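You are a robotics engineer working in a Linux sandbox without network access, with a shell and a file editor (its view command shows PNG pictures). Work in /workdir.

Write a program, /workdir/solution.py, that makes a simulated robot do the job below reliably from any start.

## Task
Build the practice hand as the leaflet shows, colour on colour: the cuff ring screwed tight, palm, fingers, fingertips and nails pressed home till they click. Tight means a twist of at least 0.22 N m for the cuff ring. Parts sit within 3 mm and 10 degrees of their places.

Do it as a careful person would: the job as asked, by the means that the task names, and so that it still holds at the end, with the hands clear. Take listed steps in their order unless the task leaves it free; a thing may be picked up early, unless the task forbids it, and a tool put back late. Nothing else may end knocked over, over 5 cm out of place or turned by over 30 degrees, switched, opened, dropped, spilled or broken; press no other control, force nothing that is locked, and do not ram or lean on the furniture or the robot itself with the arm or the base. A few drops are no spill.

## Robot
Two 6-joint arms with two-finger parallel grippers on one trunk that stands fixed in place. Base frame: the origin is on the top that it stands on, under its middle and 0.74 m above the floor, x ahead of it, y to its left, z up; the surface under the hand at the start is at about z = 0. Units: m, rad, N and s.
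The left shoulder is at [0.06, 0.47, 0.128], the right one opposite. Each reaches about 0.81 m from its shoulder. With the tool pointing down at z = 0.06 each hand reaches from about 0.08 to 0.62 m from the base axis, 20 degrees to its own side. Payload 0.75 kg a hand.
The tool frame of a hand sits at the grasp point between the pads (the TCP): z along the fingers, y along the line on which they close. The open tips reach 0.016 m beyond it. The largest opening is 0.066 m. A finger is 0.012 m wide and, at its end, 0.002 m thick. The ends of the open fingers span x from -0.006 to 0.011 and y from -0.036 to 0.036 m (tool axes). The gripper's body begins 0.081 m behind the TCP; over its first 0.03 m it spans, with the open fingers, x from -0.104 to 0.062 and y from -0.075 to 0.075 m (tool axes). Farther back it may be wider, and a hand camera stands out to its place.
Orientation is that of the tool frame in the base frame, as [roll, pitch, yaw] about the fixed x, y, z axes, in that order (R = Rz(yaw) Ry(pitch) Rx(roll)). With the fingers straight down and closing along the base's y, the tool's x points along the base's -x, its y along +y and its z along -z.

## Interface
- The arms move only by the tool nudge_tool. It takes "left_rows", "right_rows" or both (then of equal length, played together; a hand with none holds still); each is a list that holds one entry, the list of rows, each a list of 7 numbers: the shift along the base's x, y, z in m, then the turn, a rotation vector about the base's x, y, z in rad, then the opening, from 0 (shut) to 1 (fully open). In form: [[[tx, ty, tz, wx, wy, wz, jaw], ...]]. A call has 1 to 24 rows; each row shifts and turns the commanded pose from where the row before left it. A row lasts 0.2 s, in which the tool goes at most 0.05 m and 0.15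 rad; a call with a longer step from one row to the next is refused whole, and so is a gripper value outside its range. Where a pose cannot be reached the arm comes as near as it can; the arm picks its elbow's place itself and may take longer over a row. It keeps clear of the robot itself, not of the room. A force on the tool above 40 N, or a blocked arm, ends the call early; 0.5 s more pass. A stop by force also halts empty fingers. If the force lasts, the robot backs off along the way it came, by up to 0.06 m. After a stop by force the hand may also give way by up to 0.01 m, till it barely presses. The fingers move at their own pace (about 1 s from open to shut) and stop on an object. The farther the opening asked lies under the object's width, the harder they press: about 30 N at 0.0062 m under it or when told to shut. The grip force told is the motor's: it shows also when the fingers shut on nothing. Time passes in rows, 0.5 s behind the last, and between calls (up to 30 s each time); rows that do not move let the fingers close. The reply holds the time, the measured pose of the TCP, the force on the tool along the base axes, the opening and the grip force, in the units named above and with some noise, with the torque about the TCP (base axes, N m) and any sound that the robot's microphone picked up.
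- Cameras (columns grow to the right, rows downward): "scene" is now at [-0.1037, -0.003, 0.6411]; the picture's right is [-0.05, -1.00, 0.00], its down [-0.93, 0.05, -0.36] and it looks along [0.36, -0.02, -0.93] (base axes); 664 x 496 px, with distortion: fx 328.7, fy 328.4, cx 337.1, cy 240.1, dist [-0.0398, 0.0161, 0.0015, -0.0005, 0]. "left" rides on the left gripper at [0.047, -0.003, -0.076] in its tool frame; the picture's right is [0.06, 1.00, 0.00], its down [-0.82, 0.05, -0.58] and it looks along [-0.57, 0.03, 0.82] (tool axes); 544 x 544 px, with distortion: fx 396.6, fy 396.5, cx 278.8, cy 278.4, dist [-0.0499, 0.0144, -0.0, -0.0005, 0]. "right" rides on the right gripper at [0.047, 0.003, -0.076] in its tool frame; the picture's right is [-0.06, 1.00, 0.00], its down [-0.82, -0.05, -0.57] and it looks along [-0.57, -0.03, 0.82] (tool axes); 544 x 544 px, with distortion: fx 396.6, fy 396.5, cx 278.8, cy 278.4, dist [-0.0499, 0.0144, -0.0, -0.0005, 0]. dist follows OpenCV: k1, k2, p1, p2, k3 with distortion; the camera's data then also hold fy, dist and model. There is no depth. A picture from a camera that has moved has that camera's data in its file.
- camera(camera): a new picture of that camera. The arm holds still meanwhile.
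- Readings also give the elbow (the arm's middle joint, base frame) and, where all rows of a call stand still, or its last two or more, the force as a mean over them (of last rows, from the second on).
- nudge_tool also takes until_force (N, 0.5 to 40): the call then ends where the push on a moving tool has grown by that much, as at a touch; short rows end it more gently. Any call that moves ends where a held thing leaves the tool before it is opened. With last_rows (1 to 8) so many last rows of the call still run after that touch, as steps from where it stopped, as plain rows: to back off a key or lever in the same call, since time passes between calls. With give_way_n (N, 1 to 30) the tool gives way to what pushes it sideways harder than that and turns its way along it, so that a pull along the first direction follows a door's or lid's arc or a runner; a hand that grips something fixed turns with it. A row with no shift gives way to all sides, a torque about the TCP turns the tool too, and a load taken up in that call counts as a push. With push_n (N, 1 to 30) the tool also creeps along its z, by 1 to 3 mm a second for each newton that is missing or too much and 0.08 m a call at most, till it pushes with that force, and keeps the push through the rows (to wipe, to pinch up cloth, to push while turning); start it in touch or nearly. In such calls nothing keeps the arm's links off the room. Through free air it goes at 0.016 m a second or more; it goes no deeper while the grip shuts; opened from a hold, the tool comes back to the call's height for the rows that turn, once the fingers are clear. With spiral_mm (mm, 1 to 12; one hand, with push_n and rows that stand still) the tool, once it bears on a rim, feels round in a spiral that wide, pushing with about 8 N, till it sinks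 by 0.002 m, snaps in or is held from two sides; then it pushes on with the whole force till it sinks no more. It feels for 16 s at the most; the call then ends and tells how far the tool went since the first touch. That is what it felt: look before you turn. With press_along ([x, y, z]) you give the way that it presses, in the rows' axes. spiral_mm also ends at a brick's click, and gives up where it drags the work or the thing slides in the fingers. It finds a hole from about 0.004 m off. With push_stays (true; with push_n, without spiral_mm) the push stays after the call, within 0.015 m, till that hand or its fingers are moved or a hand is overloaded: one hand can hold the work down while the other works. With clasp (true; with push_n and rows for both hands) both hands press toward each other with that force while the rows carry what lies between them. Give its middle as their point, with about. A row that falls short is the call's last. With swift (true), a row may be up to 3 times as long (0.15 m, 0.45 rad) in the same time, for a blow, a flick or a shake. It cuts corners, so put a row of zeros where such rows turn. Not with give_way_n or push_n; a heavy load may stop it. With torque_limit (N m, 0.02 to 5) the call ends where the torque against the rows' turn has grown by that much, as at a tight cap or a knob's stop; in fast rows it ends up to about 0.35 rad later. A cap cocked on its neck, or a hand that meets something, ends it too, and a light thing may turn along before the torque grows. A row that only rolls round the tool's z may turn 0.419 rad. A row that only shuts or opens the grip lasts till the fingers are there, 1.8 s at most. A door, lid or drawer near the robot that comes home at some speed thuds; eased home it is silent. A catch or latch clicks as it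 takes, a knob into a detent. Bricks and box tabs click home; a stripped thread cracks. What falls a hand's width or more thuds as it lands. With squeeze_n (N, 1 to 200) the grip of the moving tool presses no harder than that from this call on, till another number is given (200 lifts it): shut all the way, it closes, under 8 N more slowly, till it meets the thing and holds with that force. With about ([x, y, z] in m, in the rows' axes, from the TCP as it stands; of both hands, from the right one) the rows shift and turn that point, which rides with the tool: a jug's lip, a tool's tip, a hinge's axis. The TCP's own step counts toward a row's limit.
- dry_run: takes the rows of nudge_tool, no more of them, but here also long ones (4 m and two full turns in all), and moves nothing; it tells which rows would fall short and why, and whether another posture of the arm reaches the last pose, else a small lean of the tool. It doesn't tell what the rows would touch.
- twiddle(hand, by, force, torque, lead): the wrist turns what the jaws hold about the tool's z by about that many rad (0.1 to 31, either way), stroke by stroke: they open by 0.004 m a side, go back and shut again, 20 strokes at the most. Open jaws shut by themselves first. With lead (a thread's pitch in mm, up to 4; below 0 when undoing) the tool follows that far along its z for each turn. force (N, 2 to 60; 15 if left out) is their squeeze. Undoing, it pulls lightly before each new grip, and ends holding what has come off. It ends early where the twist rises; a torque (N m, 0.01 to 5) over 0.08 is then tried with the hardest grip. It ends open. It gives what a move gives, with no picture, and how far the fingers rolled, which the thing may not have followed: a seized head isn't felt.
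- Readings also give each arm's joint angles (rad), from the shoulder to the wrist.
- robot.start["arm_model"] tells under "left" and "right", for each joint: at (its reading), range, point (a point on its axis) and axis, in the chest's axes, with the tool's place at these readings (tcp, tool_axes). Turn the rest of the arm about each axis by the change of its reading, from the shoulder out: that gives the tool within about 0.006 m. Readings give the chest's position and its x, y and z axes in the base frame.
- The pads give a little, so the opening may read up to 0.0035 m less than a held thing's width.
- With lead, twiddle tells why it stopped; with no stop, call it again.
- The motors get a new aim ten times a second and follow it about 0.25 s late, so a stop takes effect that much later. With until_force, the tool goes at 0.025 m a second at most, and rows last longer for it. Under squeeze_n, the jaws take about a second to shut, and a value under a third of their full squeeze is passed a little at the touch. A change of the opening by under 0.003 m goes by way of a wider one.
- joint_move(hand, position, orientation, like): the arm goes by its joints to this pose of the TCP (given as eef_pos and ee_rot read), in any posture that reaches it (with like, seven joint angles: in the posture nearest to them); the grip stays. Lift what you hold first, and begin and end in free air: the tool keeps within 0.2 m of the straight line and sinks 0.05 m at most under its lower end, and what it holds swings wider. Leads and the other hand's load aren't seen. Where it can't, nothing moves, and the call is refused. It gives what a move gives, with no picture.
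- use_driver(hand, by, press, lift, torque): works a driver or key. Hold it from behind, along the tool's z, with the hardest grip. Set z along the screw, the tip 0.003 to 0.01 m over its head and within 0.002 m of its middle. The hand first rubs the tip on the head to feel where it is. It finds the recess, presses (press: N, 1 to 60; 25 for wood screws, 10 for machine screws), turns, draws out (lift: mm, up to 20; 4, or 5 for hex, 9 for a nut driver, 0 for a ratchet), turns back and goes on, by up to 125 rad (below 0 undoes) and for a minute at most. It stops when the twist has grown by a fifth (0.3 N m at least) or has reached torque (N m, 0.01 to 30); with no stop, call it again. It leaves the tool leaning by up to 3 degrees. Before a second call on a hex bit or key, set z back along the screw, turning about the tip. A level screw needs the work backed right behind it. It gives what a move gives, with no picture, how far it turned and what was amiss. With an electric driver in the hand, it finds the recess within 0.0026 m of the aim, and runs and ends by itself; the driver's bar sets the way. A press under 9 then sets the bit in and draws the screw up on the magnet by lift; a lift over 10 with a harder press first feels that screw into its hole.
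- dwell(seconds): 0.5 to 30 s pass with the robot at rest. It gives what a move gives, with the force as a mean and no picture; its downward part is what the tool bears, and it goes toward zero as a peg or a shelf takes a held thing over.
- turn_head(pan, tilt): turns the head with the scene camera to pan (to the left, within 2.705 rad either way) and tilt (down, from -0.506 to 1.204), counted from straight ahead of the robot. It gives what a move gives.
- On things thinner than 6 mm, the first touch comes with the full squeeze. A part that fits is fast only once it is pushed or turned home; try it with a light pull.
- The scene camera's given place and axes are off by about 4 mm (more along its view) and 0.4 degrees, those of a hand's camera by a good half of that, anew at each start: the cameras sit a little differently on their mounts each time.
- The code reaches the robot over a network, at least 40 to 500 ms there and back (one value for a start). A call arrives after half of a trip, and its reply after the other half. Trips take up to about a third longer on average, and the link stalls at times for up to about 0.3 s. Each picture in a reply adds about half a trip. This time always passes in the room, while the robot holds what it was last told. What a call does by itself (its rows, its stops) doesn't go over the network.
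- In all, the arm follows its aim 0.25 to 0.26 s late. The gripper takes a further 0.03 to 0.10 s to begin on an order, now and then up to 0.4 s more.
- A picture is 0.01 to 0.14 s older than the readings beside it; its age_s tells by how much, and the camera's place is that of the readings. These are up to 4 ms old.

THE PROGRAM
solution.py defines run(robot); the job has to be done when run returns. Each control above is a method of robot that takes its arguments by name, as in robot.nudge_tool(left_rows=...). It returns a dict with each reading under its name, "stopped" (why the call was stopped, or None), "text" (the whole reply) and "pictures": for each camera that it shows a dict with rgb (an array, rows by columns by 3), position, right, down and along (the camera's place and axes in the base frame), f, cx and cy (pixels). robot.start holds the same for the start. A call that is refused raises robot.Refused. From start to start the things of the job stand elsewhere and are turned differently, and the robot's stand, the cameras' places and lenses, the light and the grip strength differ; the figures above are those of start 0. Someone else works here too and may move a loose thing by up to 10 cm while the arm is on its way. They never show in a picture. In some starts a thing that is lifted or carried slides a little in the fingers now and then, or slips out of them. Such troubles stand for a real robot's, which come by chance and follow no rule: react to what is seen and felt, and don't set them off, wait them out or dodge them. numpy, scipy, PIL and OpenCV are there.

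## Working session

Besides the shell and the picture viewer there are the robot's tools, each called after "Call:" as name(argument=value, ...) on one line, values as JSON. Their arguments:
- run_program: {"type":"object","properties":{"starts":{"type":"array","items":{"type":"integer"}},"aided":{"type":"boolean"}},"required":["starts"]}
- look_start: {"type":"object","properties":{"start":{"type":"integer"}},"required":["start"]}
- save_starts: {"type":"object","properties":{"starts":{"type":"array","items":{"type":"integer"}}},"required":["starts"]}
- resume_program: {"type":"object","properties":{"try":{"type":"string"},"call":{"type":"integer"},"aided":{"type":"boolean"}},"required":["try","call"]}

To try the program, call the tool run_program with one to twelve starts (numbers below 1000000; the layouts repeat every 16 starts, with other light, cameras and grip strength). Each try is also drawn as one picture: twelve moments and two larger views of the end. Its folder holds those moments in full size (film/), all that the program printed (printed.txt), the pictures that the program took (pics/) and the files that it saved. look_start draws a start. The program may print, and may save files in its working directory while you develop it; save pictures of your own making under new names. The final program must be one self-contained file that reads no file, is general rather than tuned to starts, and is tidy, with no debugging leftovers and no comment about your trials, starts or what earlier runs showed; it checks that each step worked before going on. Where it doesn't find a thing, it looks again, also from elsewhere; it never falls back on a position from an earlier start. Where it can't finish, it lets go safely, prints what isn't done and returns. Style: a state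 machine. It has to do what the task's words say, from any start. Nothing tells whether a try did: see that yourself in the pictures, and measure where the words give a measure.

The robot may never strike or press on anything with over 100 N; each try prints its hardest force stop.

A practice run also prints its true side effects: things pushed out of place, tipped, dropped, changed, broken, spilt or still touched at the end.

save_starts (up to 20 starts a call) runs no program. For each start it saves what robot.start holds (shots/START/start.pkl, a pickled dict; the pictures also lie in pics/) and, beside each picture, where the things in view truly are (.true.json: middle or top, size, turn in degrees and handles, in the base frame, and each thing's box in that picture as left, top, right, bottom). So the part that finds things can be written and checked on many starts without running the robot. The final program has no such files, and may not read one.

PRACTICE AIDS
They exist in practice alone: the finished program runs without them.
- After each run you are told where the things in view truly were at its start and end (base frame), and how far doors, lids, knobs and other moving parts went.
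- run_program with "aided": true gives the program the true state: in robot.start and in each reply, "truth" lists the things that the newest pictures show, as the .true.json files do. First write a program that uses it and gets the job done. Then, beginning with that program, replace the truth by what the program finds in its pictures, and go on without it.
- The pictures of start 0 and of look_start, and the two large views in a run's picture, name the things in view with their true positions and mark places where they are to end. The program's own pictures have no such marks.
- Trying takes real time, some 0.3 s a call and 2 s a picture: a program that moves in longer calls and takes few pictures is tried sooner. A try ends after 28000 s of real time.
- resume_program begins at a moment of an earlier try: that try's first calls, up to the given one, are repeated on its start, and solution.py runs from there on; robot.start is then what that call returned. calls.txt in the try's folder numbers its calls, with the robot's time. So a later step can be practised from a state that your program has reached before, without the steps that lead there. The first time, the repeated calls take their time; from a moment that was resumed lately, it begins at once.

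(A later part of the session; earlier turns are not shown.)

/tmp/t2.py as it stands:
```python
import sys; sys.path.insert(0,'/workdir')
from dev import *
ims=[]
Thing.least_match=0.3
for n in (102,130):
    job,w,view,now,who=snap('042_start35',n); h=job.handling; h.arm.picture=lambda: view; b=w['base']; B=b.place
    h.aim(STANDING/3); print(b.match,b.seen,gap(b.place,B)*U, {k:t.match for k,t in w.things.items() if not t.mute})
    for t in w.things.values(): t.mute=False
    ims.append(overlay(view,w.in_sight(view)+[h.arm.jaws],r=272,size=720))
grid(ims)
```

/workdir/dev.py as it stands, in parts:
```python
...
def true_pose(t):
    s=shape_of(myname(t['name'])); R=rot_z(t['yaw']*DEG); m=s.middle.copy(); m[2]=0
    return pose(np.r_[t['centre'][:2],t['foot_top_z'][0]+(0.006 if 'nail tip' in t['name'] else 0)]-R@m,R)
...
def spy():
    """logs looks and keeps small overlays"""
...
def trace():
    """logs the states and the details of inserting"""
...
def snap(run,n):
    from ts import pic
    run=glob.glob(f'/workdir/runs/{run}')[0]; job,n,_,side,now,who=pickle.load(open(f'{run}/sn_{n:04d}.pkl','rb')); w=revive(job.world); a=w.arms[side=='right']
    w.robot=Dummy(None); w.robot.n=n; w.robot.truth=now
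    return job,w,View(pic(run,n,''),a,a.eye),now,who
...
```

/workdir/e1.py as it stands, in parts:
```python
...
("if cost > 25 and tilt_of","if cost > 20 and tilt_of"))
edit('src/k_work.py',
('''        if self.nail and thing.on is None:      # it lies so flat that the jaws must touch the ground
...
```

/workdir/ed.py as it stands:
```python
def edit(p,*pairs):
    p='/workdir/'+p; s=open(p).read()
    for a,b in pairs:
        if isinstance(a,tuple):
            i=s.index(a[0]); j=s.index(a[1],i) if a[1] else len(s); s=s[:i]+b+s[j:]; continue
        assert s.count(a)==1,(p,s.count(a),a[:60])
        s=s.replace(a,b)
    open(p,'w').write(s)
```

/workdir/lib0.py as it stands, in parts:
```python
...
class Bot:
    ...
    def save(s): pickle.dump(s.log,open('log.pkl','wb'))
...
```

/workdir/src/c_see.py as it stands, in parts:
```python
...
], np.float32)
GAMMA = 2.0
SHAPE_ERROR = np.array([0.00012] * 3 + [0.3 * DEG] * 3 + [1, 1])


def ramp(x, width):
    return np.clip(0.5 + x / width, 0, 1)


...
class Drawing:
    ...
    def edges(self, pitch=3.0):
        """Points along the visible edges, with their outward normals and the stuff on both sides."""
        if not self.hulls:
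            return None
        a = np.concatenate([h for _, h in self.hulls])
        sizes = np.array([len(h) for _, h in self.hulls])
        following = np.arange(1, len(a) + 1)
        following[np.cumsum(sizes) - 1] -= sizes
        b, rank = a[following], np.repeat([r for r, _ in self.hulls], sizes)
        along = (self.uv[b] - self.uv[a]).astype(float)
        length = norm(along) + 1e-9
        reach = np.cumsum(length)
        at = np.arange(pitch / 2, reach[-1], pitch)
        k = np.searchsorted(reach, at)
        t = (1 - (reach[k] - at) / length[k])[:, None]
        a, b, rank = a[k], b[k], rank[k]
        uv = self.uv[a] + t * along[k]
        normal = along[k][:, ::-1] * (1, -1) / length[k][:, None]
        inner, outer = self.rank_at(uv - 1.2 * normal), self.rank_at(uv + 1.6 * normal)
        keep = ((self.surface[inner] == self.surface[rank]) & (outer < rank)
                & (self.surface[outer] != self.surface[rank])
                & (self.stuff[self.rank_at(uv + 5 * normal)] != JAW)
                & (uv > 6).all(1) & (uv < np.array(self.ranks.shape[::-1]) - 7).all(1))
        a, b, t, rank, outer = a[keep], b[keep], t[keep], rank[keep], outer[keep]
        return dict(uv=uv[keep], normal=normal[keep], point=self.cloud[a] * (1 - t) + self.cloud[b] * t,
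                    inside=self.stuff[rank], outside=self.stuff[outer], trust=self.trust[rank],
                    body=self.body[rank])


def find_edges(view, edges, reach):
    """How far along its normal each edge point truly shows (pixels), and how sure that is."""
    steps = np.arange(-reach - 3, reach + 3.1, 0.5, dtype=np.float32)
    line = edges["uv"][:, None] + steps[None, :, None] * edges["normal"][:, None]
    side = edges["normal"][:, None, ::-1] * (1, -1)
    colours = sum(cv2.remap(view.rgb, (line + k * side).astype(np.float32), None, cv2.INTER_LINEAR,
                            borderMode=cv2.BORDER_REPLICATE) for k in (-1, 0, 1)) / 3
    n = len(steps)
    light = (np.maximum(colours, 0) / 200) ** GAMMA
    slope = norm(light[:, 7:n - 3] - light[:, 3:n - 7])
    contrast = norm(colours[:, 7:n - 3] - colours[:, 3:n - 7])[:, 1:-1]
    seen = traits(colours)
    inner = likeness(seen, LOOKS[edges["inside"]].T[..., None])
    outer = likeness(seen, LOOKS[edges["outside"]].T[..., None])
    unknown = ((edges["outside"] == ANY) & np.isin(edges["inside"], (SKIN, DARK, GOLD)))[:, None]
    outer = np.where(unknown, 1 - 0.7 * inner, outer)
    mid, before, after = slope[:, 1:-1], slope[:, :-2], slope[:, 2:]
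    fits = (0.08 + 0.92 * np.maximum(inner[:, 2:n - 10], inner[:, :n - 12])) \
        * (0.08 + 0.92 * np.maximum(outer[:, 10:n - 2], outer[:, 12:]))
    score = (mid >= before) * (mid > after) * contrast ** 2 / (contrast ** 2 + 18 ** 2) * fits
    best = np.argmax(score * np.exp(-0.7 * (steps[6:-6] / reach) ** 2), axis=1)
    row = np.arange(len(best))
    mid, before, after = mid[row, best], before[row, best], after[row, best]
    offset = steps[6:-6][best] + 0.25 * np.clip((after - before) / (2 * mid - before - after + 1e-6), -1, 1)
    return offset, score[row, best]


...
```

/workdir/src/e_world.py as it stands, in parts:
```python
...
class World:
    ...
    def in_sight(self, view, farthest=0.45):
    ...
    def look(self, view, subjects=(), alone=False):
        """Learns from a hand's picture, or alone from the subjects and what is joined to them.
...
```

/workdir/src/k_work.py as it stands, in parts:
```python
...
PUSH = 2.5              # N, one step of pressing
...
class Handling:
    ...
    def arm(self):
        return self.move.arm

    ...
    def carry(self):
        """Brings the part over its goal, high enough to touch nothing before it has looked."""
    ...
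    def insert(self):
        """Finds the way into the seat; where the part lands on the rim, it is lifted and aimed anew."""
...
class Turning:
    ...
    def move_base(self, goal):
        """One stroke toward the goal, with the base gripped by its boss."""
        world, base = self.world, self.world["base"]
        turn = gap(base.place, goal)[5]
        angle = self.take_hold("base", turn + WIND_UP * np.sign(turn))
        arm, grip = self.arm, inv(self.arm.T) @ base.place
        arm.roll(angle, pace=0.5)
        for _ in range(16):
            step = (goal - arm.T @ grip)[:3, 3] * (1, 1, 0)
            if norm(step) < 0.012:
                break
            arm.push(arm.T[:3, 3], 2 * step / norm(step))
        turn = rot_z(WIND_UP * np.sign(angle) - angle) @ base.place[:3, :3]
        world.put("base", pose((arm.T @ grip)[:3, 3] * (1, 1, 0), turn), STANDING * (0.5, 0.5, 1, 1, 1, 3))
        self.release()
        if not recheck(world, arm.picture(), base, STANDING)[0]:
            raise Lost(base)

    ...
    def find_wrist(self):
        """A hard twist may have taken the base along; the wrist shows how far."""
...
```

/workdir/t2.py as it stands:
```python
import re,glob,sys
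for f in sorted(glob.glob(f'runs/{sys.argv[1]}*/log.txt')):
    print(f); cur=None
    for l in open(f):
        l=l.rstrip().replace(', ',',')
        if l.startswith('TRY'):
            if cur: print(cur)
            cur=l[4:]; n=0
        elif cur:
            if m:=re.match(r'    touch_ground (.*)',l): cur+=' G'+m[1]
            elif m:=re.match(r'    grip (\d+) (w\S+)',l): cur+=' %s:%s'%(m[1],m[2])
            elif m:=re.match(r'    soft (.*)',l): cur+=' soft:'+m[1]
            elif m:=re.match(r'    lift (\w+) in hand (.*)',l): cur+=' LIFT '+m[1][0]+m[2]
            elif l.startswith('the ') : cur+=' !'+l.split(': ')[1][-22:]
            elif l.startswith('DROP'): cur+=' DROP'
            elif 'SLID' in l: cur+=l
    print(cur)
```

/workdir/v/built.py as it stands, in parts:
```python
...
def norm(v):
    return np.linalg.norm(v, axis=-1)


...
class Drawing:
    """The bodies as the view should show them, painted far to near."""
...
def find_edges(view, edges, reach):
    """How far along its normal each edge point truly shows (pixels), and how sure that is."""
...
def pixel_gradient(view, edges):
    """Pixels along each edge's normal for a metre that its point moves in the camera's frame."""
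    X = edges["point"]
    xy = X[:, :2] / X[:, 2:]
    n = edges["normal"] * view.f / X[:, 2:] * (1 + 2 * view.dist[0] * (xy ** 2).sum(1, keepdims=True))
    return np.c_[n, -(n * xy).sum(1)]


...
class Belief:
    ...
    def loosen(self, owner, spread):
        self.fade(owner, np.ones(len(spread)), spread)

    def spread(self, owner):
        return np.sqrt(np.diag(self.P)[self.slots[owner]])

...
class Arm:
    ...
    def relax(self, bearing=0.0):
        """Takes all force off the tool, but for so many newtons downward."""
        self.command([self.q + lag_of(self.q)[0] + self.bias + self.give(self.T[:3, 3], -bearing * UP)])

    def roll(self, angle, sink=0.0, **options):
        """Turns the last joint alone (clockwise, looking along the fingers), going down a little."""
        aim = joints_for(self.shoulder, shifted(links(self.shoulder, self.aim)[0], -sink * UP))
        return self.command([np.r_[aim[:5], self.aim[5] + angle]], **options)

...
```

```bash
cd /workdir; cat src/d_arm.py; python3 /tmp/t2.py
```

```text
# ---------------------------------------------------------------- the arms

UPPER_ARM = np.array([0.05955, 0.0, 0.3])
FOREARM, HAND = 0.3, 0.2
LOWEST = np.array([-3.05, -1.81, 0.04, -3.05, 0.15, -3.05])
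HIGHEST = np.array([3.05, 1.22, 3.1, 3.05, 2.199, 3.05])
STIFFNESS = np.array([43.0, 265.0, 227.0, 10.0, 37.0, 10.4])       # N m per rad
SAG = np.array([0.0, 2.23, 2.12, 12.0, 8.8, 0.0]) * DEG            # per metre that the hand's weight has as a lever
SLACK = np.array([0.31, 0.04, 0.02, 0.1, 0.08, 0.32]) * DEG        # what a joint's friction holds back without load
OPENING = 0.066
DOWN = np.diag([-1.0, 1.0, -1.0])


class Trouble(Exception):
    """A step did not go as planned."""


class Unreachable(Trouble):
    """No way leads there."""


def links(shoulder, q):
    """The tool's pose, and a point on each joint's axis and that axis."""
    waist = rot_z(q[..., 0])
    upper = waist @ rot_y(q[..., 1])
    fore = upper @ rot_y(q[..., 2]) @ rot_z(q[..., 3])
    tool = fore @ rot_y(q[..., 4]) @ rot_z(q[..., 5])
    elbow = shoulder + upper @ UPPER_ARM
    wrist = elbow + FOREARM * fore[..., 2]
    root = shoulder + 0 * elbow
    return (pose(wrist + HAND * tool[..., 2], tool), np.stack([root, root, elbow, wrist, wrist, wrist], -2),
            np.stack([waist[..., 2], waist[..., 1], waist[..., 1], fore[..., 2], fore[..., 1], tool[..., 2]], -2))


def jacobian(shoulder, q, point):
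    _, points, axes = links(shoulder, q)
    return np.r_[np.cross(axes, point - points).T, axes.T]


def joints_for(shoulder, T):
    """The joint angles for one pose or many; NaN where the arm is too short."""
    R = T[..., :3, :3]
    w = T[..., :3, 3] - HAND * R[..., 2] - shoulder
    waist, out = np.arctan2(w[..., 1], w[..., 0]), np.hypot(w[..., 0], w[..., 1])
    upper, crook = norm(UPPER_ARM), np.arctan2(UPPER_ARM[0], UPPER_ARM[2])
    c = ((w * w).sum(-1) - upper ** 2 - FOREARM ** 2) / (2 * upper * FOREARM)
    bend = np.arccos(np.where(np.abs(c) < 1, c, np.nan))
    lift = np.arctan2(out, w[..., 2]) - np.arctan2(FOREARM * np.sin(bend), upper + FOREARM * np.cos(bend))
    cw, sw, cp, sp = np.cos(waist), np.sin(waist), np.cos(lift + bend), np.sin(lift + bend)
    x, y, z = (np.einsum("...i,...ij->...j", np.stack(axis, -1), R)
               for axis in ((cw * cp, sw * cp, -sp), (-sw, cw, 0 * cw), (cw * sp, sw * sp, cp)))
    return np.stack([waist, lift - crook, bend + crook, np.arctan2(y[..., 2], x[..., 2]),
                     np.arccos(np.clip(z[..., 2], -1, 1)), np.arctan2(z[..., 1], -z[..., 0])], -1)


def lag_of(q):
    """How far the command must lead the joints against the arm's weight, and how much more against friction."""
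    T, points, _ = links(np.zeros(3), q)
    sag = SAG * jacobian(np.zeros(3), q, points[3] + 0.03 * T[:3, 2])[2]
    return sag, SLACK + 0.64 * np.abs(sag)


def leeway(q):
    """How far the joints are from their limits, a stretched elbow counting as one."""
    return np.nan_to_num(np.minimum(np.minimum(q - LOWEST, HIGHEST - q).min(-1), q[..., 2] - 0.5), nan=-9)


class Belief:
    """The joint covariance of all that is estimated. Each owner holds its own mean and can shift it."""

    def __init__(self):
        self.slots, self.P = {}, np.zeros((0, 0))

    def reset(self, owner, spread):
        if owner not in self.slots:
            self.slots[owner] = slice(len(self.P), len(self.P) + len(spread))
            self.P = np.pad(self.P, (0, len(spread)))
        self.fade(owner, np.zeros(len(spread)), spread)

    def drop(self, owner):
        slot = self.slots.pop(owner)
        self.P = np.delete(np.delete(self.P, slot, 0), slot, 1)
        size = slot.stop - slot.start
        self.slots = {other: s if s.start < slot.start else slice(s.start - size, s.stop - size)
                      for other, s in self.slots.items()}

    def fade(self, owner, keep, spread):
        slot = self.slots[owner]
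        self.P[slot] *= keep[:, None]
        self.P[:, slot] *= keep
        self.P[slot, slot] += covariance(spread)

    def loosen(self, owner, spread):
        self.fade(owner, np.ones(len(spread)), spread)

    def spread(self, owner):
        return np.sqrt(np.diag(self.P)[self.slots[owner]])

    def map(self, owners):
        """How the owners' poses follow from the state."""
        G = np.zeros((6 * len(owners), len(self.P)))
        for k, owner in enumerate(owners):
            G[6 * k:6 * k + 6, self.slots[owner]] = owner.sway()
        return G

    def learn(self, G, prior, step, posterior):
        gain = np.linalg.solve(prior, G @ self.P).T
        self.P -= gain @ (prior - posterior) @ gain.T
        self.P = (self.P + self.P.T) / 2
        change = gain @ step
        for owner, slot in self.slots.items():
            owner.shift(change[slot])


def covariance(spread):
    spread = np.asarray(spread, float)
    return np.diag(spread ** 2) if spread.ndim == 1 else spread


class Ears:
    """Counts the clicks of parts going home and the pops of parts coming loose."""

    def __init__(self):
        self.clicks = self.pops = 0

    @property
    def holding(self):
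        return self.clicks - self.pops

    def listen(self, reply):
        for heard in re.findall(r"heard: (.*)", reply["text"]):
            self.clicks += len(re.findall(r"\b(snap|click)", heard))
            self.pops += len(re.findall(r"\bpop", heard))
        return reply


class Arm:
    """One arm. T is the true pose of its jaws: the readings, with the errors learnt so far."""

    PLAY = 0.12 * DEG

    def __init__(self, robot, side, belief, ears):
        self.robot, self.side, self.belief, self.ears = robot, side, belief, ears
        start = robot.start
        self.shoulder = np.array(start["chest position"]) + start["arm_model"][side]["point"][1]
        self.unlearn()
        self.bias, self.jaw, self.held, self.q, self.aim = np.zeros(6), 1.0, None, None, None
        self.jaws, self.refusals = Body(None, np.eye(4), self), []
        self.take(start)
        self.eye = inv(self.told) @ camera_pose(start["pictures"][side])

    def unlearn(self):
        self.offsets, self.play, self.flange = np.zeros(6), np.zeros(6), pose([0.0011, 0.0001, 0.0016])
        self.belief.reset(self, np.r_[np.array([1.5, 1, 1, 3.5, 2, 3]) * DEG, [self.PLAY] * 6,
                                      [0.7 * MM] * 3, [0.25 * DEG] * 3])

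    @property
    def place(self):
        return self.T

    def chain(self):
        return [self]

    def shift(self, step):
        self.offsets, self.play = self.offsets + step[:6], self.play + step[6:12]
        self.flange = nudged(self.flange, step[12:])
        self.T = self.pose_at(self.q)

    def sway(self):
        J = jacobian(self.shoulder, self.q + self.offsets, self.T[:3, 3])
        return np.c_[J, J, np.kron(np.eye(2), self.T[:3, :3])]

    def pose_at(self, q):
        return links(self.shoulder, q + self.offsets + self.play)[0] @ self.flange

    def joints_at(self, T):
        """The joint readings at which the jaws truly have this pose."""
        return joints_for(self.shoulder, T @ inv(self.flange)) - self.offsets - self.play

    def take(self, reply):
        self.reply = reply
        self.force, self.torque = np.array(reply[self.side + "_wrist_force"]), np.array(reply[self.side + "_torque"])
        self.width = reply[self.side + "_grip_width"]
        self.jaws.shape = jaws_shape(self.width)
        turn = Rotation.from_euler("xyz", reply[self.side + "_ee_rot"]).as_matrix()
        self.is_at(pose(reply[self.side + "_eef_pos"], turn))

    def is_at(self, told):
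        self.told = told
        q = joints_for(self.shoulder, told)
        if np.isnan(q).any():
            q = self.q
        if self.q is not None:
            keep = np.exp(-np.abs(q - self.q).max() / 0.15 - 0.01)
            self.play = self.play * keep
            self.belief.fade(self, np.r_[np.ones(6), [keep] * 6, np.ones(6)],
                             np.r_[[0.02 * DEG * (1 - keep)] * 6, [self.PLAY * np.sqrt(1 - keep ** 2)] * 6, np.zeros(6)])
        self.q = q
        self.T = self.pose_at(q)

    def call(self, tool, **arguments):
        self.take(self.ears.listen(getattr(self.robot, tool)(**arguments)))

    def sync(self):
        """Sets the command to a known pose: the one at which the arm stays where it is."""
        self.aim, self.bias = self.q + lag_of(self.q)[0], np.zeros(6)
        T = links(self.shoulder, self.aim)[0]
        try:
            self.call("joint_move", hand=self.side, position=T[:3, 3].tolist(),
                      orientation=Rotation.from_matrix(T[:3, :3]).as_euler("xyz").tolist(),
                      like=self.reply[self.side + "_joint angles"])
        except self.robot.Refused:
            pass

    def send(self, rows, **options):
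        """False if the torque limit ended the rows; any other stop is trouble."""
        for k in range(0, len(rows), 24):
            self.call("nudge_tool", **{self.side + "_rows": [np.array(rows[k:k + 24]).tolist()]}, **options)
            stop, text = self.reply["stopped"], self.reply["text"]
            if stop or "would meet" in text:
                self.aim = self.q.copy()
                if "now the measured one" not in text:
                    self.sync()
                if not stop:
                    self.refusals.append(self.q)
                    raise Unreachable(f"the {self.side} arm would meet the robot")
                if "torque" not in stop:
                    raise Trouble(f"the {self.side} arm was stopped: {stop}")
                return False
        return True

    def command(self, aims, jaw=None, pace=1.0, rest=0, **options):
        """Takes the command through these joint angles."""
        self.jaw = self.jaw if jaw is None else jaw
        rows = []
        for a, b in zip([self.aim] + list(aims), aims):
            count = 1
            while True:
                poses = links(self.shoulder, np.linspace(a, b, count + 1))[0]
                steps = np.array([gap(B, A) for A, B in zip(poses, poses[1:])])
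                over = max(norm(steps[:, :3]).max() / 0.047, norm(steps[:, 3:]).max() / 0.143,
                           np.abs(b - a).max() / count / 0.2) / pace
                if over <= 1:
                    break
                count = int(np.ceil(count * over))
            rows += [np.r_[step, self.jaw] for step in steps]
        self.aim = np.array(aims[-1])
        return self.send(rows + [np.r_[np.zeros(6), self.jaw]] * rest, **options)

    def follow(self, path, free=True, **options):
        """Takes the joints through these readings, with the command ahead of their friction and sag.
        What error is left after moves through free air, as from a load, is learnt as a bias."""
        sag, slack = lag_of(self.q)
        aims, lead = [], np.clip((self.aim - self.q - sag - self.bias) / slack, -1, 1)
        for last, q in zip([self.q] + list(path), path):
            way, (sag, slack) = np.clip((q - last) / (0.12 * DEG), -1, 1), lag_of(q)
            lead = lead + np.abs(way) * (np.sign(way) - lead)
            aims.append(q + sag + self.bias + lead * slack)
        self.command(aims, **options)
        if free and np.abs(self.q - q).max() < 1.5 * DEG:
            self.bias = self.bias + 0.25 * (q - self.q) * (np.abs(way) == 1)

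    def line(self, T, pitch=0.02):
        """Joint readings along the straight way to T."""
        step = gap(T, self.T)
        count = int(np.ceil(max(norm(step[:3]) / pitch, norm(step[3:]) / (5 * pitch), 1)))
        return [self.joints_at(nudged(self.T, step * k / count)) for k in range(1, count + 1)]

    def go(self, T, pitch=0.02, **options):
        path = self.line(T, pitch)
        if leeway(np.array(path)).min() < -0.1:
            raise Unreachable(f"the {self.side} arm is at the end of a joint")
        self.follow(path, **options)

    def settle(self, T, point, tolerance, tries):
        """Repeats a move till this point of the tool is at its place. False if it stays far off."""
        def error():
            return norm((carry(T, point) - carry(self.T, point)) * (1, 1, 0.4))

        for _ in range(tries):
            if error() > tolerance:
                self.go(T)
        return error() < 0.0025

    def give(self, point, force):
        """How far each soft joint gives under a force at the point."""
        return jacobian(self.shoulder, self.q, point)[:3].T @ force / STIFFNESS

    def sinking(self, force):
        """How far the tool must be sent below what it rests on, to bear down with so many newtons at least."""
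        J = jacobian(self.shoulder, self.q, self.T[:3, 3])[2]
        return min(0.0015 + force * J / STIFFNESS @ J, 0.009)

    def push(self, point, force, back=(0, 0)):
        """Adds this force at the point, and the one that brings the point back sideways by so much."""
        J = jacobian(self.shoulder, self.q, point)[:2]
        self.command([self.aim + self.give(point, force + np.r_[np.linalg.solve(J / STIFFNESS @ J.T, back), 0])])

    def relax(self, bearing=0.0):
        """Takes all force off the tool, but for so many newtons downward."""
        self.command([self.q + lag_of(self.q)[0] + self.bias + self.give(self.T[:3, 3], -bearing * UP)])

    def roll(self, angle, sink=0.0, **options):
        """Turns the last joint alone (clockwise, looking along the fingers), going down a little."""
        aim = joints_for(self.shoulder, shifted(links(self.shoulder, self.aim)[0], -sink * UP))
        return self.command([np.r_[aim[:5], self.aim[5] + angle]], **options)

    def grip(self, width):
        self.jaw = min(width / OPENING, 1.0)
        self.send([np.r_[np.zeros(6), self.jaw]] * 2)

    def picture(self):
        reply = self.ears.listen(self.robot.camera(camera=self.side))
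        return View(reply["pictures"][self.side], self, self.eye)
0.5689571791314791 217.70000000000002 [ 1.29  2.68  0.06  0.03 -0.01 -0.03] {'base': np.float64(0.5689571791314791), 'yellow finger': np.float64(0.7776319004147425), 'wrist': np.float64(0.8679175342316103)}
0.7356483410645323 218.8 [ 1.33  0.76 -0.06  0.07  0.02  2.9 ] {'base': np.float64(0.7356483410645323), 'wrist': np.float64(0.881953014375373), 'ring': np.float64(0.887780484486054), 'red nail': np.float64(0.804713009343475), 'purple nail': np.float64(0.7014931612604984), 'yellow nail': np.float64(0.6828128455512192)}
```

View /workdir/v/m.png

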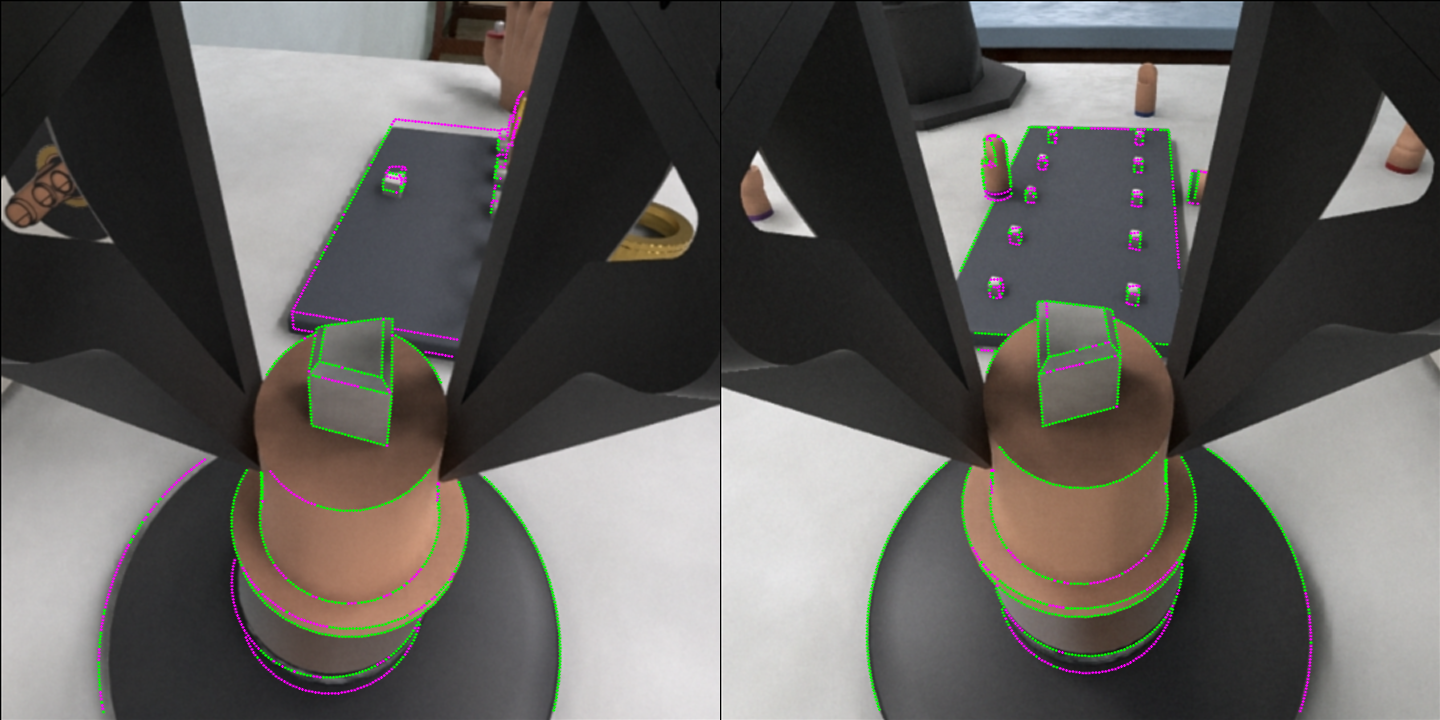

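```bash
cd /workdir; sed -n 1,140p src/b_shape.py
```

```text
# ---------------------------------------------------------------- shapes of the parts (mm)
# A part's frame: origin under its socket, z up, the thumb toward -x, the nails toward -y.

ANY, SKIN, WHITE, DARK, METAL, HOLE, RED, YELLOW, GREEN, BLUE, PURPLE, GOLD, JAW = range(13)
COLOURS = ("red", "yellow", "green", "blue", "purple")
PAINT = dict(zip(COLOURS, (RED, YELLOW, GREEN, BLUE, PURPLE)))


class Shape:
    """A stack of convex slabs and flat faces. Pieces of one surface have no edge between them.
    For keeping clear of it there are coarser blocks: middle, half sizes and the corners' radius."""

    def __init__(self):
        self.chunks, self.pieces, self.blocks, self.count, self.surfaces = [], [], [], 0, 0

    def block(self, rings, rounded):
        first = 0
        for k in range(1, len(rings)):
            if k == len(rings) - 1 or abs(rings[k][0, 2] - rings[first][0, 2]) >= 14:
                points = np.concatenate(rings[first:k + 1]) * MM
                half = np.ptp(points, axis=0) / 2
                self.blocks.append(np.r_[points.min(0) + half, half, half[:2].min() * rounded])
                first = k

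    def surface(self):
        self.surfaces += 1
        return self.surfaces

    def add(self, points, stuff, surface=None, normal=(0, 0, 0), height=None, trust=1.0, ahead=0.0):
        points = np.asarray(points, float) * MM
        height = points[:, 2].mean() if height is None else height * MM
        self.chunks.append(points)
        self.pieces.append((self.count, self.count + len(points), stuff,
                            surface or self.surface(), height, trust, ahead * MM, *normal))
        self.count += len(points)

    def loft(self, rings, stuff, cap=None, trust=1.0):
        surface = self.surface()
        self.block(rings, 1)
        for low, high in zip(rings, rings[1:]):
            self.add(np.r_[low, high], stuff, surface, trust=trust)
        if cap is not None:
            self.add(rings[-1], cap, normal=UP, trust=trust)

    def prism(self, rings, stuff, trust=1.0):
        """A loft of few corners (counterclockwise), with an edge round every face."""
        self.block(rings, 0)
        for low, high in zip(rings, rings[1:]):
            for a in range(len(low)):
                quad = np.array([low[a - 1], low[a], high[a], high[a - 1]])
                self.add(quad, stuff, normal=np.cross(quad[1] - quad[0], quad[3] - quad[0]),
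                         height=rings[-1][0, 2], trust=trust)
        self.add(rings[-1], stuff, normal=UP, trust=trust)

    def peg(self, x, y, z, size):
        wide, narrow, deep, high, bevel = size
        self.prism([key(x, y, z, wide, narrow, deep), key(x, y, z + high - bevel, wide, narrow, deep),
                    key(x, y, z + high, wide - 2.4 * bevel, narrow - 1.6 * bevel, deep - 2 * bevel)], WHITE)

    def socket(self, rim, stuff, size):
        self.add(rim, stuff, normal=-UP)
        self.add(key(0, 0, -0.02, size[0] + 2, size[1] + 1.6, size[2] + 1.6), ANY, normal=-UP, trust=0.5)

    def done(self):
        self.points = np.concatenate(self.chunks)
        table = np.array(self.pieces, float)
        self.start, self.end, self.stuff, self.surface_of = table[:, :4].T.astype(int)
        (self.height, self.trust, self.ahead), self.normal = table[:, 4:7].T, table[:, 7:]
        self.low, self.high = self.points.min(0), self.points.max(0)
        self.middle = (self.low + self.high) / 2
        self.blocks = np.array(self.blocks)
        return self


def oval(z, rx, ry=None, x=0.0, y=0.0, corners=40):
    a = np.arange(corners) * 2 * np.pi / corners
    swell = 1 + (np.pi / corners) ** 2 / 3
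    ry = rx if ry is None else ry
    return np.c_[x + swell * rx * np.cos(a), y + swell * ry * np.sin(a), np.full(corners, z)]


def key(x, y, z, wide, narrow, deep):
    return np.array([[x - wide / 2, y - deep / 2, z], [x + wide / 2, y - deep / 2, z],
                     [x + narrow / 2, y + deep / 2, z], [x - narrow / 2, y + deep / 2, z]])


def box(x, y, z, wide, deep):
    return key(x, y, z, wide, wide, deep)


def base_shape(covered):
    radius, high, boss, top = DIM["base"]
    s = Shape()
    s.loft([oval(0, radius, corners=90), oval(high, radius, corners=90)], DARK, DARK)
    s.loft([oval(high, boss), oval(top, boss)], ANY, trust=0.1)
    s.add(oval(top, boss, corners=60), METAL, normal=UP)
    if "wrist" not in covered:
        s.peg(0, 0, top, DIM["base peg"])
    return s.done()


def wrist_shape(covered):
    flange, thick, rx0, ry0, rx1, ry1, rx2, ry2, top = DIM["wrist"]
    s = Shape()
    s.loft([oval(0, flange), oval(thick, flange)], SKIN, SKIN)
    s.socket(oval(0, flange), SKIN, DIM["base peg"])
    at = np.linspace(0, 1, 7)
    rx, ry = (np.polyval(np.polyfit([0, 0.5, 1], r, 2), at) for r in ((rx0, rx1, rx2), (ry0, ry1, ry2)))
    s.loft([oval(thick + (top - thick) * t, a, b) for t, a, b in zip(at, rx, ry)], SKIN, SKIN)
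    if not covered:
        s.peg(0, 0, top, DIM["wrist peg"])
    return s.done()


def ring_shape(covered):
    grip, grip_high, outer, inner, high = DIM["ring"]
    s = Shape()
    s.loft([oval(0, grip, corners=60), oval(grip_high, grip, corners=60),
            oval(high, outer, corners=60)], GOLD, GOLD)
    s.add(oval(high + 0.02, inner, corners=60), ANY, normal=UP)
    return s.done()


def palm_shape(covered):
    s = Shape()
    for limb in ("palm body", "palm thumb"):
        rings = [oval(z, (x1 - x0) / 2, ry, (x0 + x1) / 2) for z, x0, x1, ry in DIM[limb]]
        s.loft(rings, SKIN, trust=0.08)
        if limb == "palm body":
            s.socket(rings[0], SKIN, DIM["wrist peg"])
    for colour in COLOURS:
        x, z, radius = DIM[colour + " stub"]
        band = z - DIM["band"][0]
        s.loft([oval(band - d, radius, x=x) for d in (8, 4, 0)], SKIN, trust=0.1)
        s.loft([oval(band, radius, x=x), oval(z, radius, x=x)], PAINT[colour], PAINT[colour])
        if colour + " finger" not in covered:
            s.peg(x, 0, z, DIM["peg"])
    return s.done()
```

```bash
cd /workdir; cp -r src old/src_0915; python3 - <<'E'
from ed import edit
edit('src/c_see.py',
('''        length = norm(along) + 1e-9
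        reach = np.cumsum(length)
''','''        length = norm(along) + 1e-9
        way = along / length[:, None]
        bend = way[following] - way
        bend *= ((norm(bend) < 0.35) & (np.abs(np.log(length[following] / length)) < 0.7))[:, None]
        reach = np.cumsum(length)
'''),
('''        normal = along[k][:, ::-1] * (1, -1) / length[k][:, None]
''','''        normal = (way[k] + (t * bend[k] - (1 - t) * bend[np.argsort(following)[k]]) / 2)[:, ::-1] * (1, -1)
'''),
('''        """Points along the visible edges, with their outward normals and the stuff on both sides."""''',
'''        """Points along the visible edges, with the stuff on both sides and their outward normals.
        On round outlines these turn smoothly, or the corners drawn would seem to tell of a spin."""'''))
edit('src/k_work.py',
('''        arm.roll(angle, pace=0.5)
        for _ in range(16):''','''        arm.relax(-1.5 * PUSH)
        arm.roll(angle, pace=0.5)
        for _ in range(16):'''))
E
python3 /tmp/t2.py
```

```text
0.5746224532504557 217.70000000000002 [ 1.29  2.68  0.06  0.03 -0.01 -0.02] {'base': np.float64(0.5746224532504557), 'yellow finger': np.float64(0.7776319004147425), 'wrist': np.float64(0.8647193118231804)}
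0.7816063691814287 219.8 [ 1.02  0.66 -0.08  0.12 -0.03  0.82] {'base': np.float64(0.7816063691814287), 'wrist': np.float64(0.8796307874296231), 'ring': np.float64(0.887780484486054), 'red nail': np.float64(0.804713009343475), 'purple nail': np.float64(0.7014931612604984), 'yellow nail': np.float64(0.6828128455512192)}
```

```bash
cd /workdir; cat > /tmp/t3.py <<'E'
import sys; sys.path.insert(0,'/workdir')
from dev import *
ims=[]
job,w,view,now,who=snap('042_start35',102)
im=np.clip(view.rgb,0,255).astype(np.uint8)[::-1,::-1]
for y in (380,420,470,520): print(y,im[y,70:130:1,1].tolist() if y>400 else im[y,100:160,1].tolist())
Image.fromarray(im[330:544,50:450]).resize((1400,749),Image.BICUBIC).save('/workdir/v/m.png')
E
python3 /tmp/t3.py
```

```text
380 [167, 166, 167, 167, 164, 161, 159, 159, 158, 156, 153, 149, 146, 141, 137, 133, 129, 126, 124, 124, 124, 119, 102, 74, 54, 47, 48, 48, 49, 48, 47, 46, 45, 46, 47, 48, 47, 46, 47, 47, 47, 46, 47, 48, 48, 49, 49, 49, 47, 46, 46, 48, 49, 49, 49, 48, 47, 47, 48, 47]
420 [184, 184, 185, 184, 183, 184, 183, 182, 180, 177, 174, 173, 170, 168, 164, 158, 151, 144, 135, 126, 118, 106, 95, 87, 83, 81, 79, 76, 66, 55, 51, 51, 52, 52, 51, 50, 49, 49, 50, 50, 51, 51, 51, 51, 51, 51, 51, 51, 50, 50, 50, 51, 51, 51, 50, 48, 48, 49, 49, 49]
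470 [149, 145, 140, 132, 122, 113, 105, 97, 91, 87, 84, 82, 78, 63, 50, 48, 49, 49, 49, 49, 49, 49, 48, 48, 47, 48, 48, 48, 48, 48, 47, 47, 48, 48, 47, 47, 47, 48, 48, 48, 48, 48, 46, 46, 48, 49, 48, 48, 48, 47, 46, 46, 46, 45, 45, 45, 45, 46, 46, 45]
520 [143, 140, 134, 128, 123, 117, 110, 104, 101, 98, 96, 92, 73, 53, 47, 46, 46, 47, 48, 48, 47, 48, 47, 47, 48, 48, 49, 49, 48, 47, 48, 48, 48, 48, 46, 46, 46, 48, 49, 49, 49, 49, 49, 49, 49, 48, 48, 48, 47, 48, 47, 46, 47, 47, 46, 47, 47, 48, 47, 47]
```

View /workdir/v/m.png

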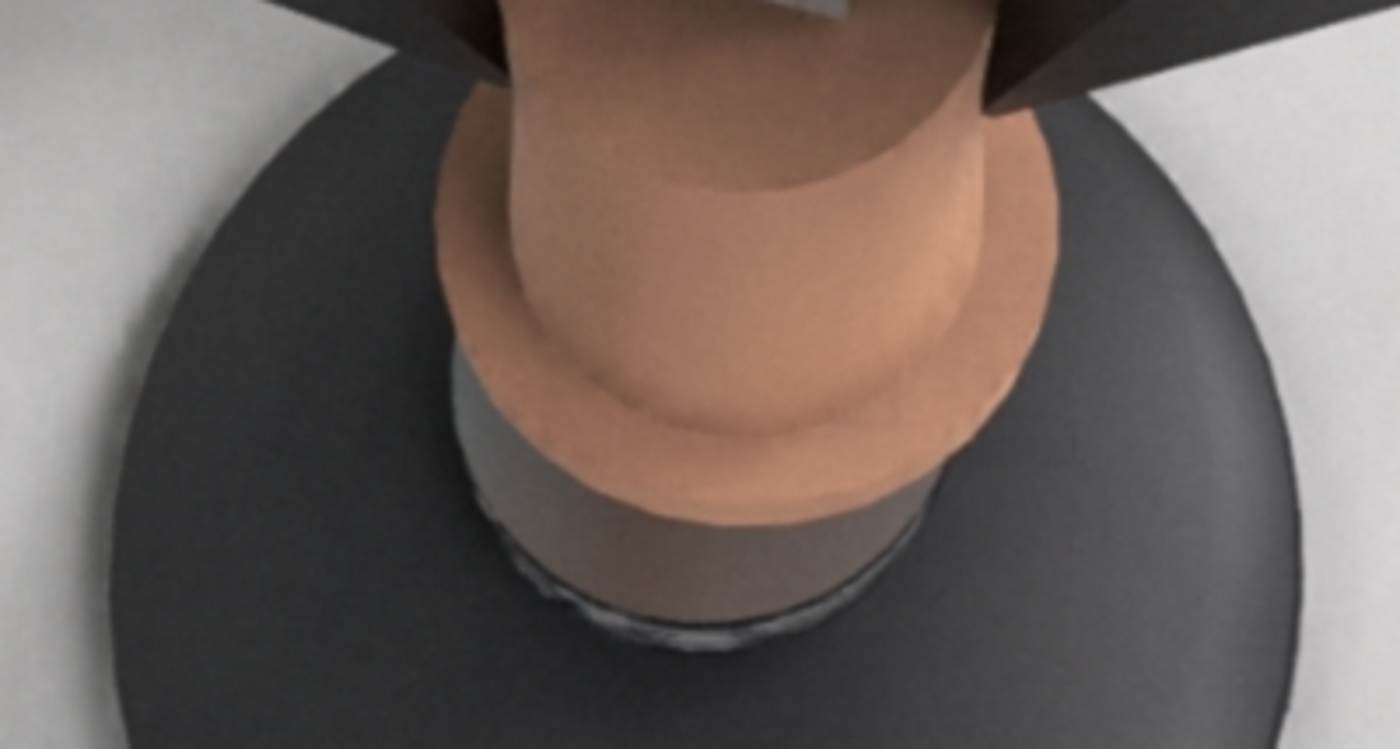

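```bash
cd /workdir; python3 - <<'E'
from ed import edit
edit('src/c_see.py',
('''    score = (mid >= before) * (mid > after) * contrast ** 2 / (contrast ** 2 + 18 ** 2) * fits
''','''    crisp = contrast / (norm(colours[:, 12:] - colours[:, :n - 12]) + 1)
    fits *= np.where((edges["inside"] == DARK)[:, None], ramp(crisp - CRISP, 0.15), 1)
    score = (mid >= before) * (mid > after) * contrast ** 2 / (contrast ** 2 + 18 ** 2) * fits
'''),
('''GAMMA = 2.0
''','''GAMMA = 2.0
CRISP = 0.45            # an edge with less of its contrast within two pixels may be a shadow's
'''))
E
cat > /tmp/t4.py <<'E'
import sys; sys.path.insert(0,'/workdir')
import dev
from dev import *
for run in sorted(glob.glob('/workdir/runs/042_*')):
    run=os.path.basename(run); out={-9:[],0.45:[]}
    F=sorted(glob.glob(f'/workdir/runs/{run}/sn_*.pkl'))
    for f in F[2::2]:
        n=int(f[-8:-4])
        for c in out:
            dev.CRISP=c
            job,w,view,now,who=snap(run,n)
            row=[]
            for name in ('base','finger board','nail board'):
                t=w.things.get(name)
                if t is None or t not in w.in_sight(view) or t.on: row.append(np.nan); continue
                w.belief.loosen(t,STANDING/3); t.match=0; ok=w.look(view,[t]); row.append(t.match if t.seen>30 else np.nan)
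            out[c].append(row)
    a,b=np.array(out[-9]),np.array(out[0.45])
    print(run,'old',np.nanmedian(a,0),np.nanmin(a,0),'new',np.nanmedian(b,0),np.nanmin(b,0),'worst loss',np.nanmin(b-a,0),'best gain',np.nanmax(b-a,0),flush=True)
E
time python3 -W ignore /tmp/t4.py; python3 /tmp/t2.py
```

```text
042_start18 old [0.88 0.68 0.6 ] [0.21 0.61 0.11] new [0.88 0.74 0.59] [0.81 0.61 0.11] worst loss [-0.03 -0.   -0.09] best gain [0.6  0.12 0.01]
042_start20 old [0.89 0.56 0.58] [0.24 0.35 0.48] new [0.89 0.52 0.6 ] [0.17 0.34 0.47] worst loss [-0.07 -0.04 -0.02] best gain [0.   0.   0.02]
042_start22 old [0.83 0.62 0.67] [0.33 0.26 0.48] new [0.82 0.62 0.66] [0.61 0.19 0.43] worst loss [-0.05 -0.07 -0.05] best gain [0.29 0.02 0.02]
042_start24 old [0.9  0.54 0.65] [0.82 0.37 0.23] new [0.9  0.55 0.66] [0.82 0.37 0.21] worst loss [-0.   -0.   -0.01] best gain [0.01 0.01 0.01]
042_start26 old [0.89 0.63 0.5 ] [0.83 0.17 0.38] new [0.89 0.62 0.53] [0.83 0.16 0.38] worst loss [-0.   -0.03 -0.03] best gain [0.   0.07 0.05]
042_start28 old [0.89 0.45 0.69] [0.32 0.17 0.37] new [0.89 0.39 0.7 ] [0.64 0.13 0.33] worst loss [-0.01 -0.19 -0.03] best gain [0.48 0.05 0.01]
042_start31 old [0.89 0.61 0.64] [0.37 0.31 0.41] new [0.89 0.58 0.63] [0.67 0.33 0.42] worst loss [-0.02 -0.03 -0.02] best gain [0.3  0.04 0.02]
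042_start33 old [0.92 0.65 0.55] [0.64 0.28 0.27] new [0.89 0.65 0.53] [0.68 0.22 0.24] worst loss [-0.04 -0.05 -0.04] best gain [ 0.04 -0.    0.02]
042_start35 old [0.87 0.67 0.61] [0.53 0.39 0.47] new [0.88 0.66 0.63] [0.77 0.27 0.46] worst loss [-0.01 -0.41 -0.02] best gain [0.3  0.03 0.06]
042_start46 old [0.89 0.48 0.5 ] [0.72 0.38 0.35] new [0.89 0.48 0.5 ] [0.72 0.34 0.34] worst loss [-0.02 -0.06 -0.01] best gain [0.03 0.01 0.02]
0.8266516678073994 214.8 [ 1.08  0.93 -0.01 -0.05 -0.03 -0.07] {'base': np.float64(0.8266516678073994), 'yellow finger': np.float64(0.7776319004147425), 'wrist': np.float64(0.8667468633841544)}
0.7390046281444898 218.7 [ 1.17  0.69 -0.07  0.09 -0.01  1.17] {'base': np.float64(0.7390046281444898), 'wrist': np.float64(0.883565712559077), 'ring': np.float64(0.887780484486054), 'red nail': np.float64(0.804713009343475), 'purple nail': np.float64(0.7014931612604984), 'yellow nail': np.float64(0.6828128455512192)}
real	2m6.225s
user	3m35.768s
sys	0m0.715s
```

```bash
cd /workdir; cat > /tmp/t5.py <<'E'
import sys; sys.path.insert(0,'/workdir')
from dev import *
for run,ns in (('042_start35',(102,130)),):
  for n in ns:
    job,w,view,now,who=snap(run,n); h=job.handling; h.arm.picture=lambda: view; b=w['base']; B=b.place
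    s0=w.belief.spread(b)*U
    h.aim(STANDING/3); print(s0,w.belief.spread(b)*U,b.match,b.seen,gap(b.place,B)*U, 'true',gap(b.place,true_pose(now['base']))*U)
    for t in w.things.values(): t.mute=t is not b
    e=Drawing(view,w.in_sight(view)+[h.arm.jaws]).edges()
    g=pixel_gradient(view,e)@view.T[:3,:3].T; m=np.cross(carry(view.T,e['point'])-b.middle,g)[:,2]*DEG
    off,sc=find_edges(view,e,2)
    for st in np.unique(e['inside']): k=e['inside']==st; print('  stuff',st,k.sum(),'rms px/deg %.3f'%np.sqrt((m[k]**2).mean()),'info %.2f'%(m[k]**2*sc[k]*e['trust'][k]).sum())
E
python3 /tmp/t5.py
```

```text
[0.91 0.73 0.19 0.14 0.14 0.58] [1.38 1.05 0.2  0.14 0.14 1.4 ] 0.8266516678073994 214.8 [ 1.08  0.93 -0.01 -0.05 -0.03 -0.07] true [-3.67  2.28 -0.07  0.08  0.1   0.27]
  stuff 0 59 rms px/deg 0.021 info 0.00
  stuff 3 138 rms px/deg 0.041 info 0.14
  stuff 4 71 rms px/deg 0.015 info 0.01
[6.38 6.36 0.28 0.21 0.21 4.26] [1.75 1.11 0.29 0.19 0.19 4.  ] 0.7390046281444898 218.7 [ 1.17  0.69 -0.07  0.09 -0.01  1.17] true [-4.15  1.73 -0.12  0.21  0.12  1.46]
  stuff 0 59 rms px/deg 0.022 info 0.00
  stuff 3 145 rms px/deg 0.045 info 0.20
  stuff 4 68 rms px/deg 0.011 info 0.01
```

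```bash
cd /workdir; cat > /tmp/t6.py <<'E'
import sys; sys.path.insert(0,'/workdir')
import dev
from dev import *
os.chdir('/tmp'); spy(); trace()
for run in ('042_start18','042_start35'):
    n=int(sorted(glob.glob(f'/workdir/runs/{run}/sn_*.pkl'))[-1][-8:-4])
    job,w,view,now,who=snap(run,n); print(who); job.turning.arm.picture=lambda: view; job.turning.find_wrist()
E
python3 /tmp/t6.py; cat solution.py; du -sh runs; df -h /workdir | tail -1
```

```text
find_wrist
  look 238 l ok |ring m0.76 n211 d[0.0, 0.1, 0.1, -0.3, -0.4, -0.2]
  look 238 l ok |wrist m0.75 n218 d[-0.2, 0.2, 0.0, -0.2, -0.0, 1.0]
find_wrist
  look 362 r ok |ring m0.74 n202 d[-0.1, 0.6, -0.7, 0.2, 0.2, 0.1]
  look 362 r ok |wrist m0.76 n250 d[0.3, -0.2, -0.2, -0.2, 0.0, 0.2]
import sys; sys.path.insert(0,'/workdir')
import dev
def run(robot): dev.drive(robot,calls=1400)
4.8G	runs
/dev/vda        252G  6.4G   75G   8% /
```

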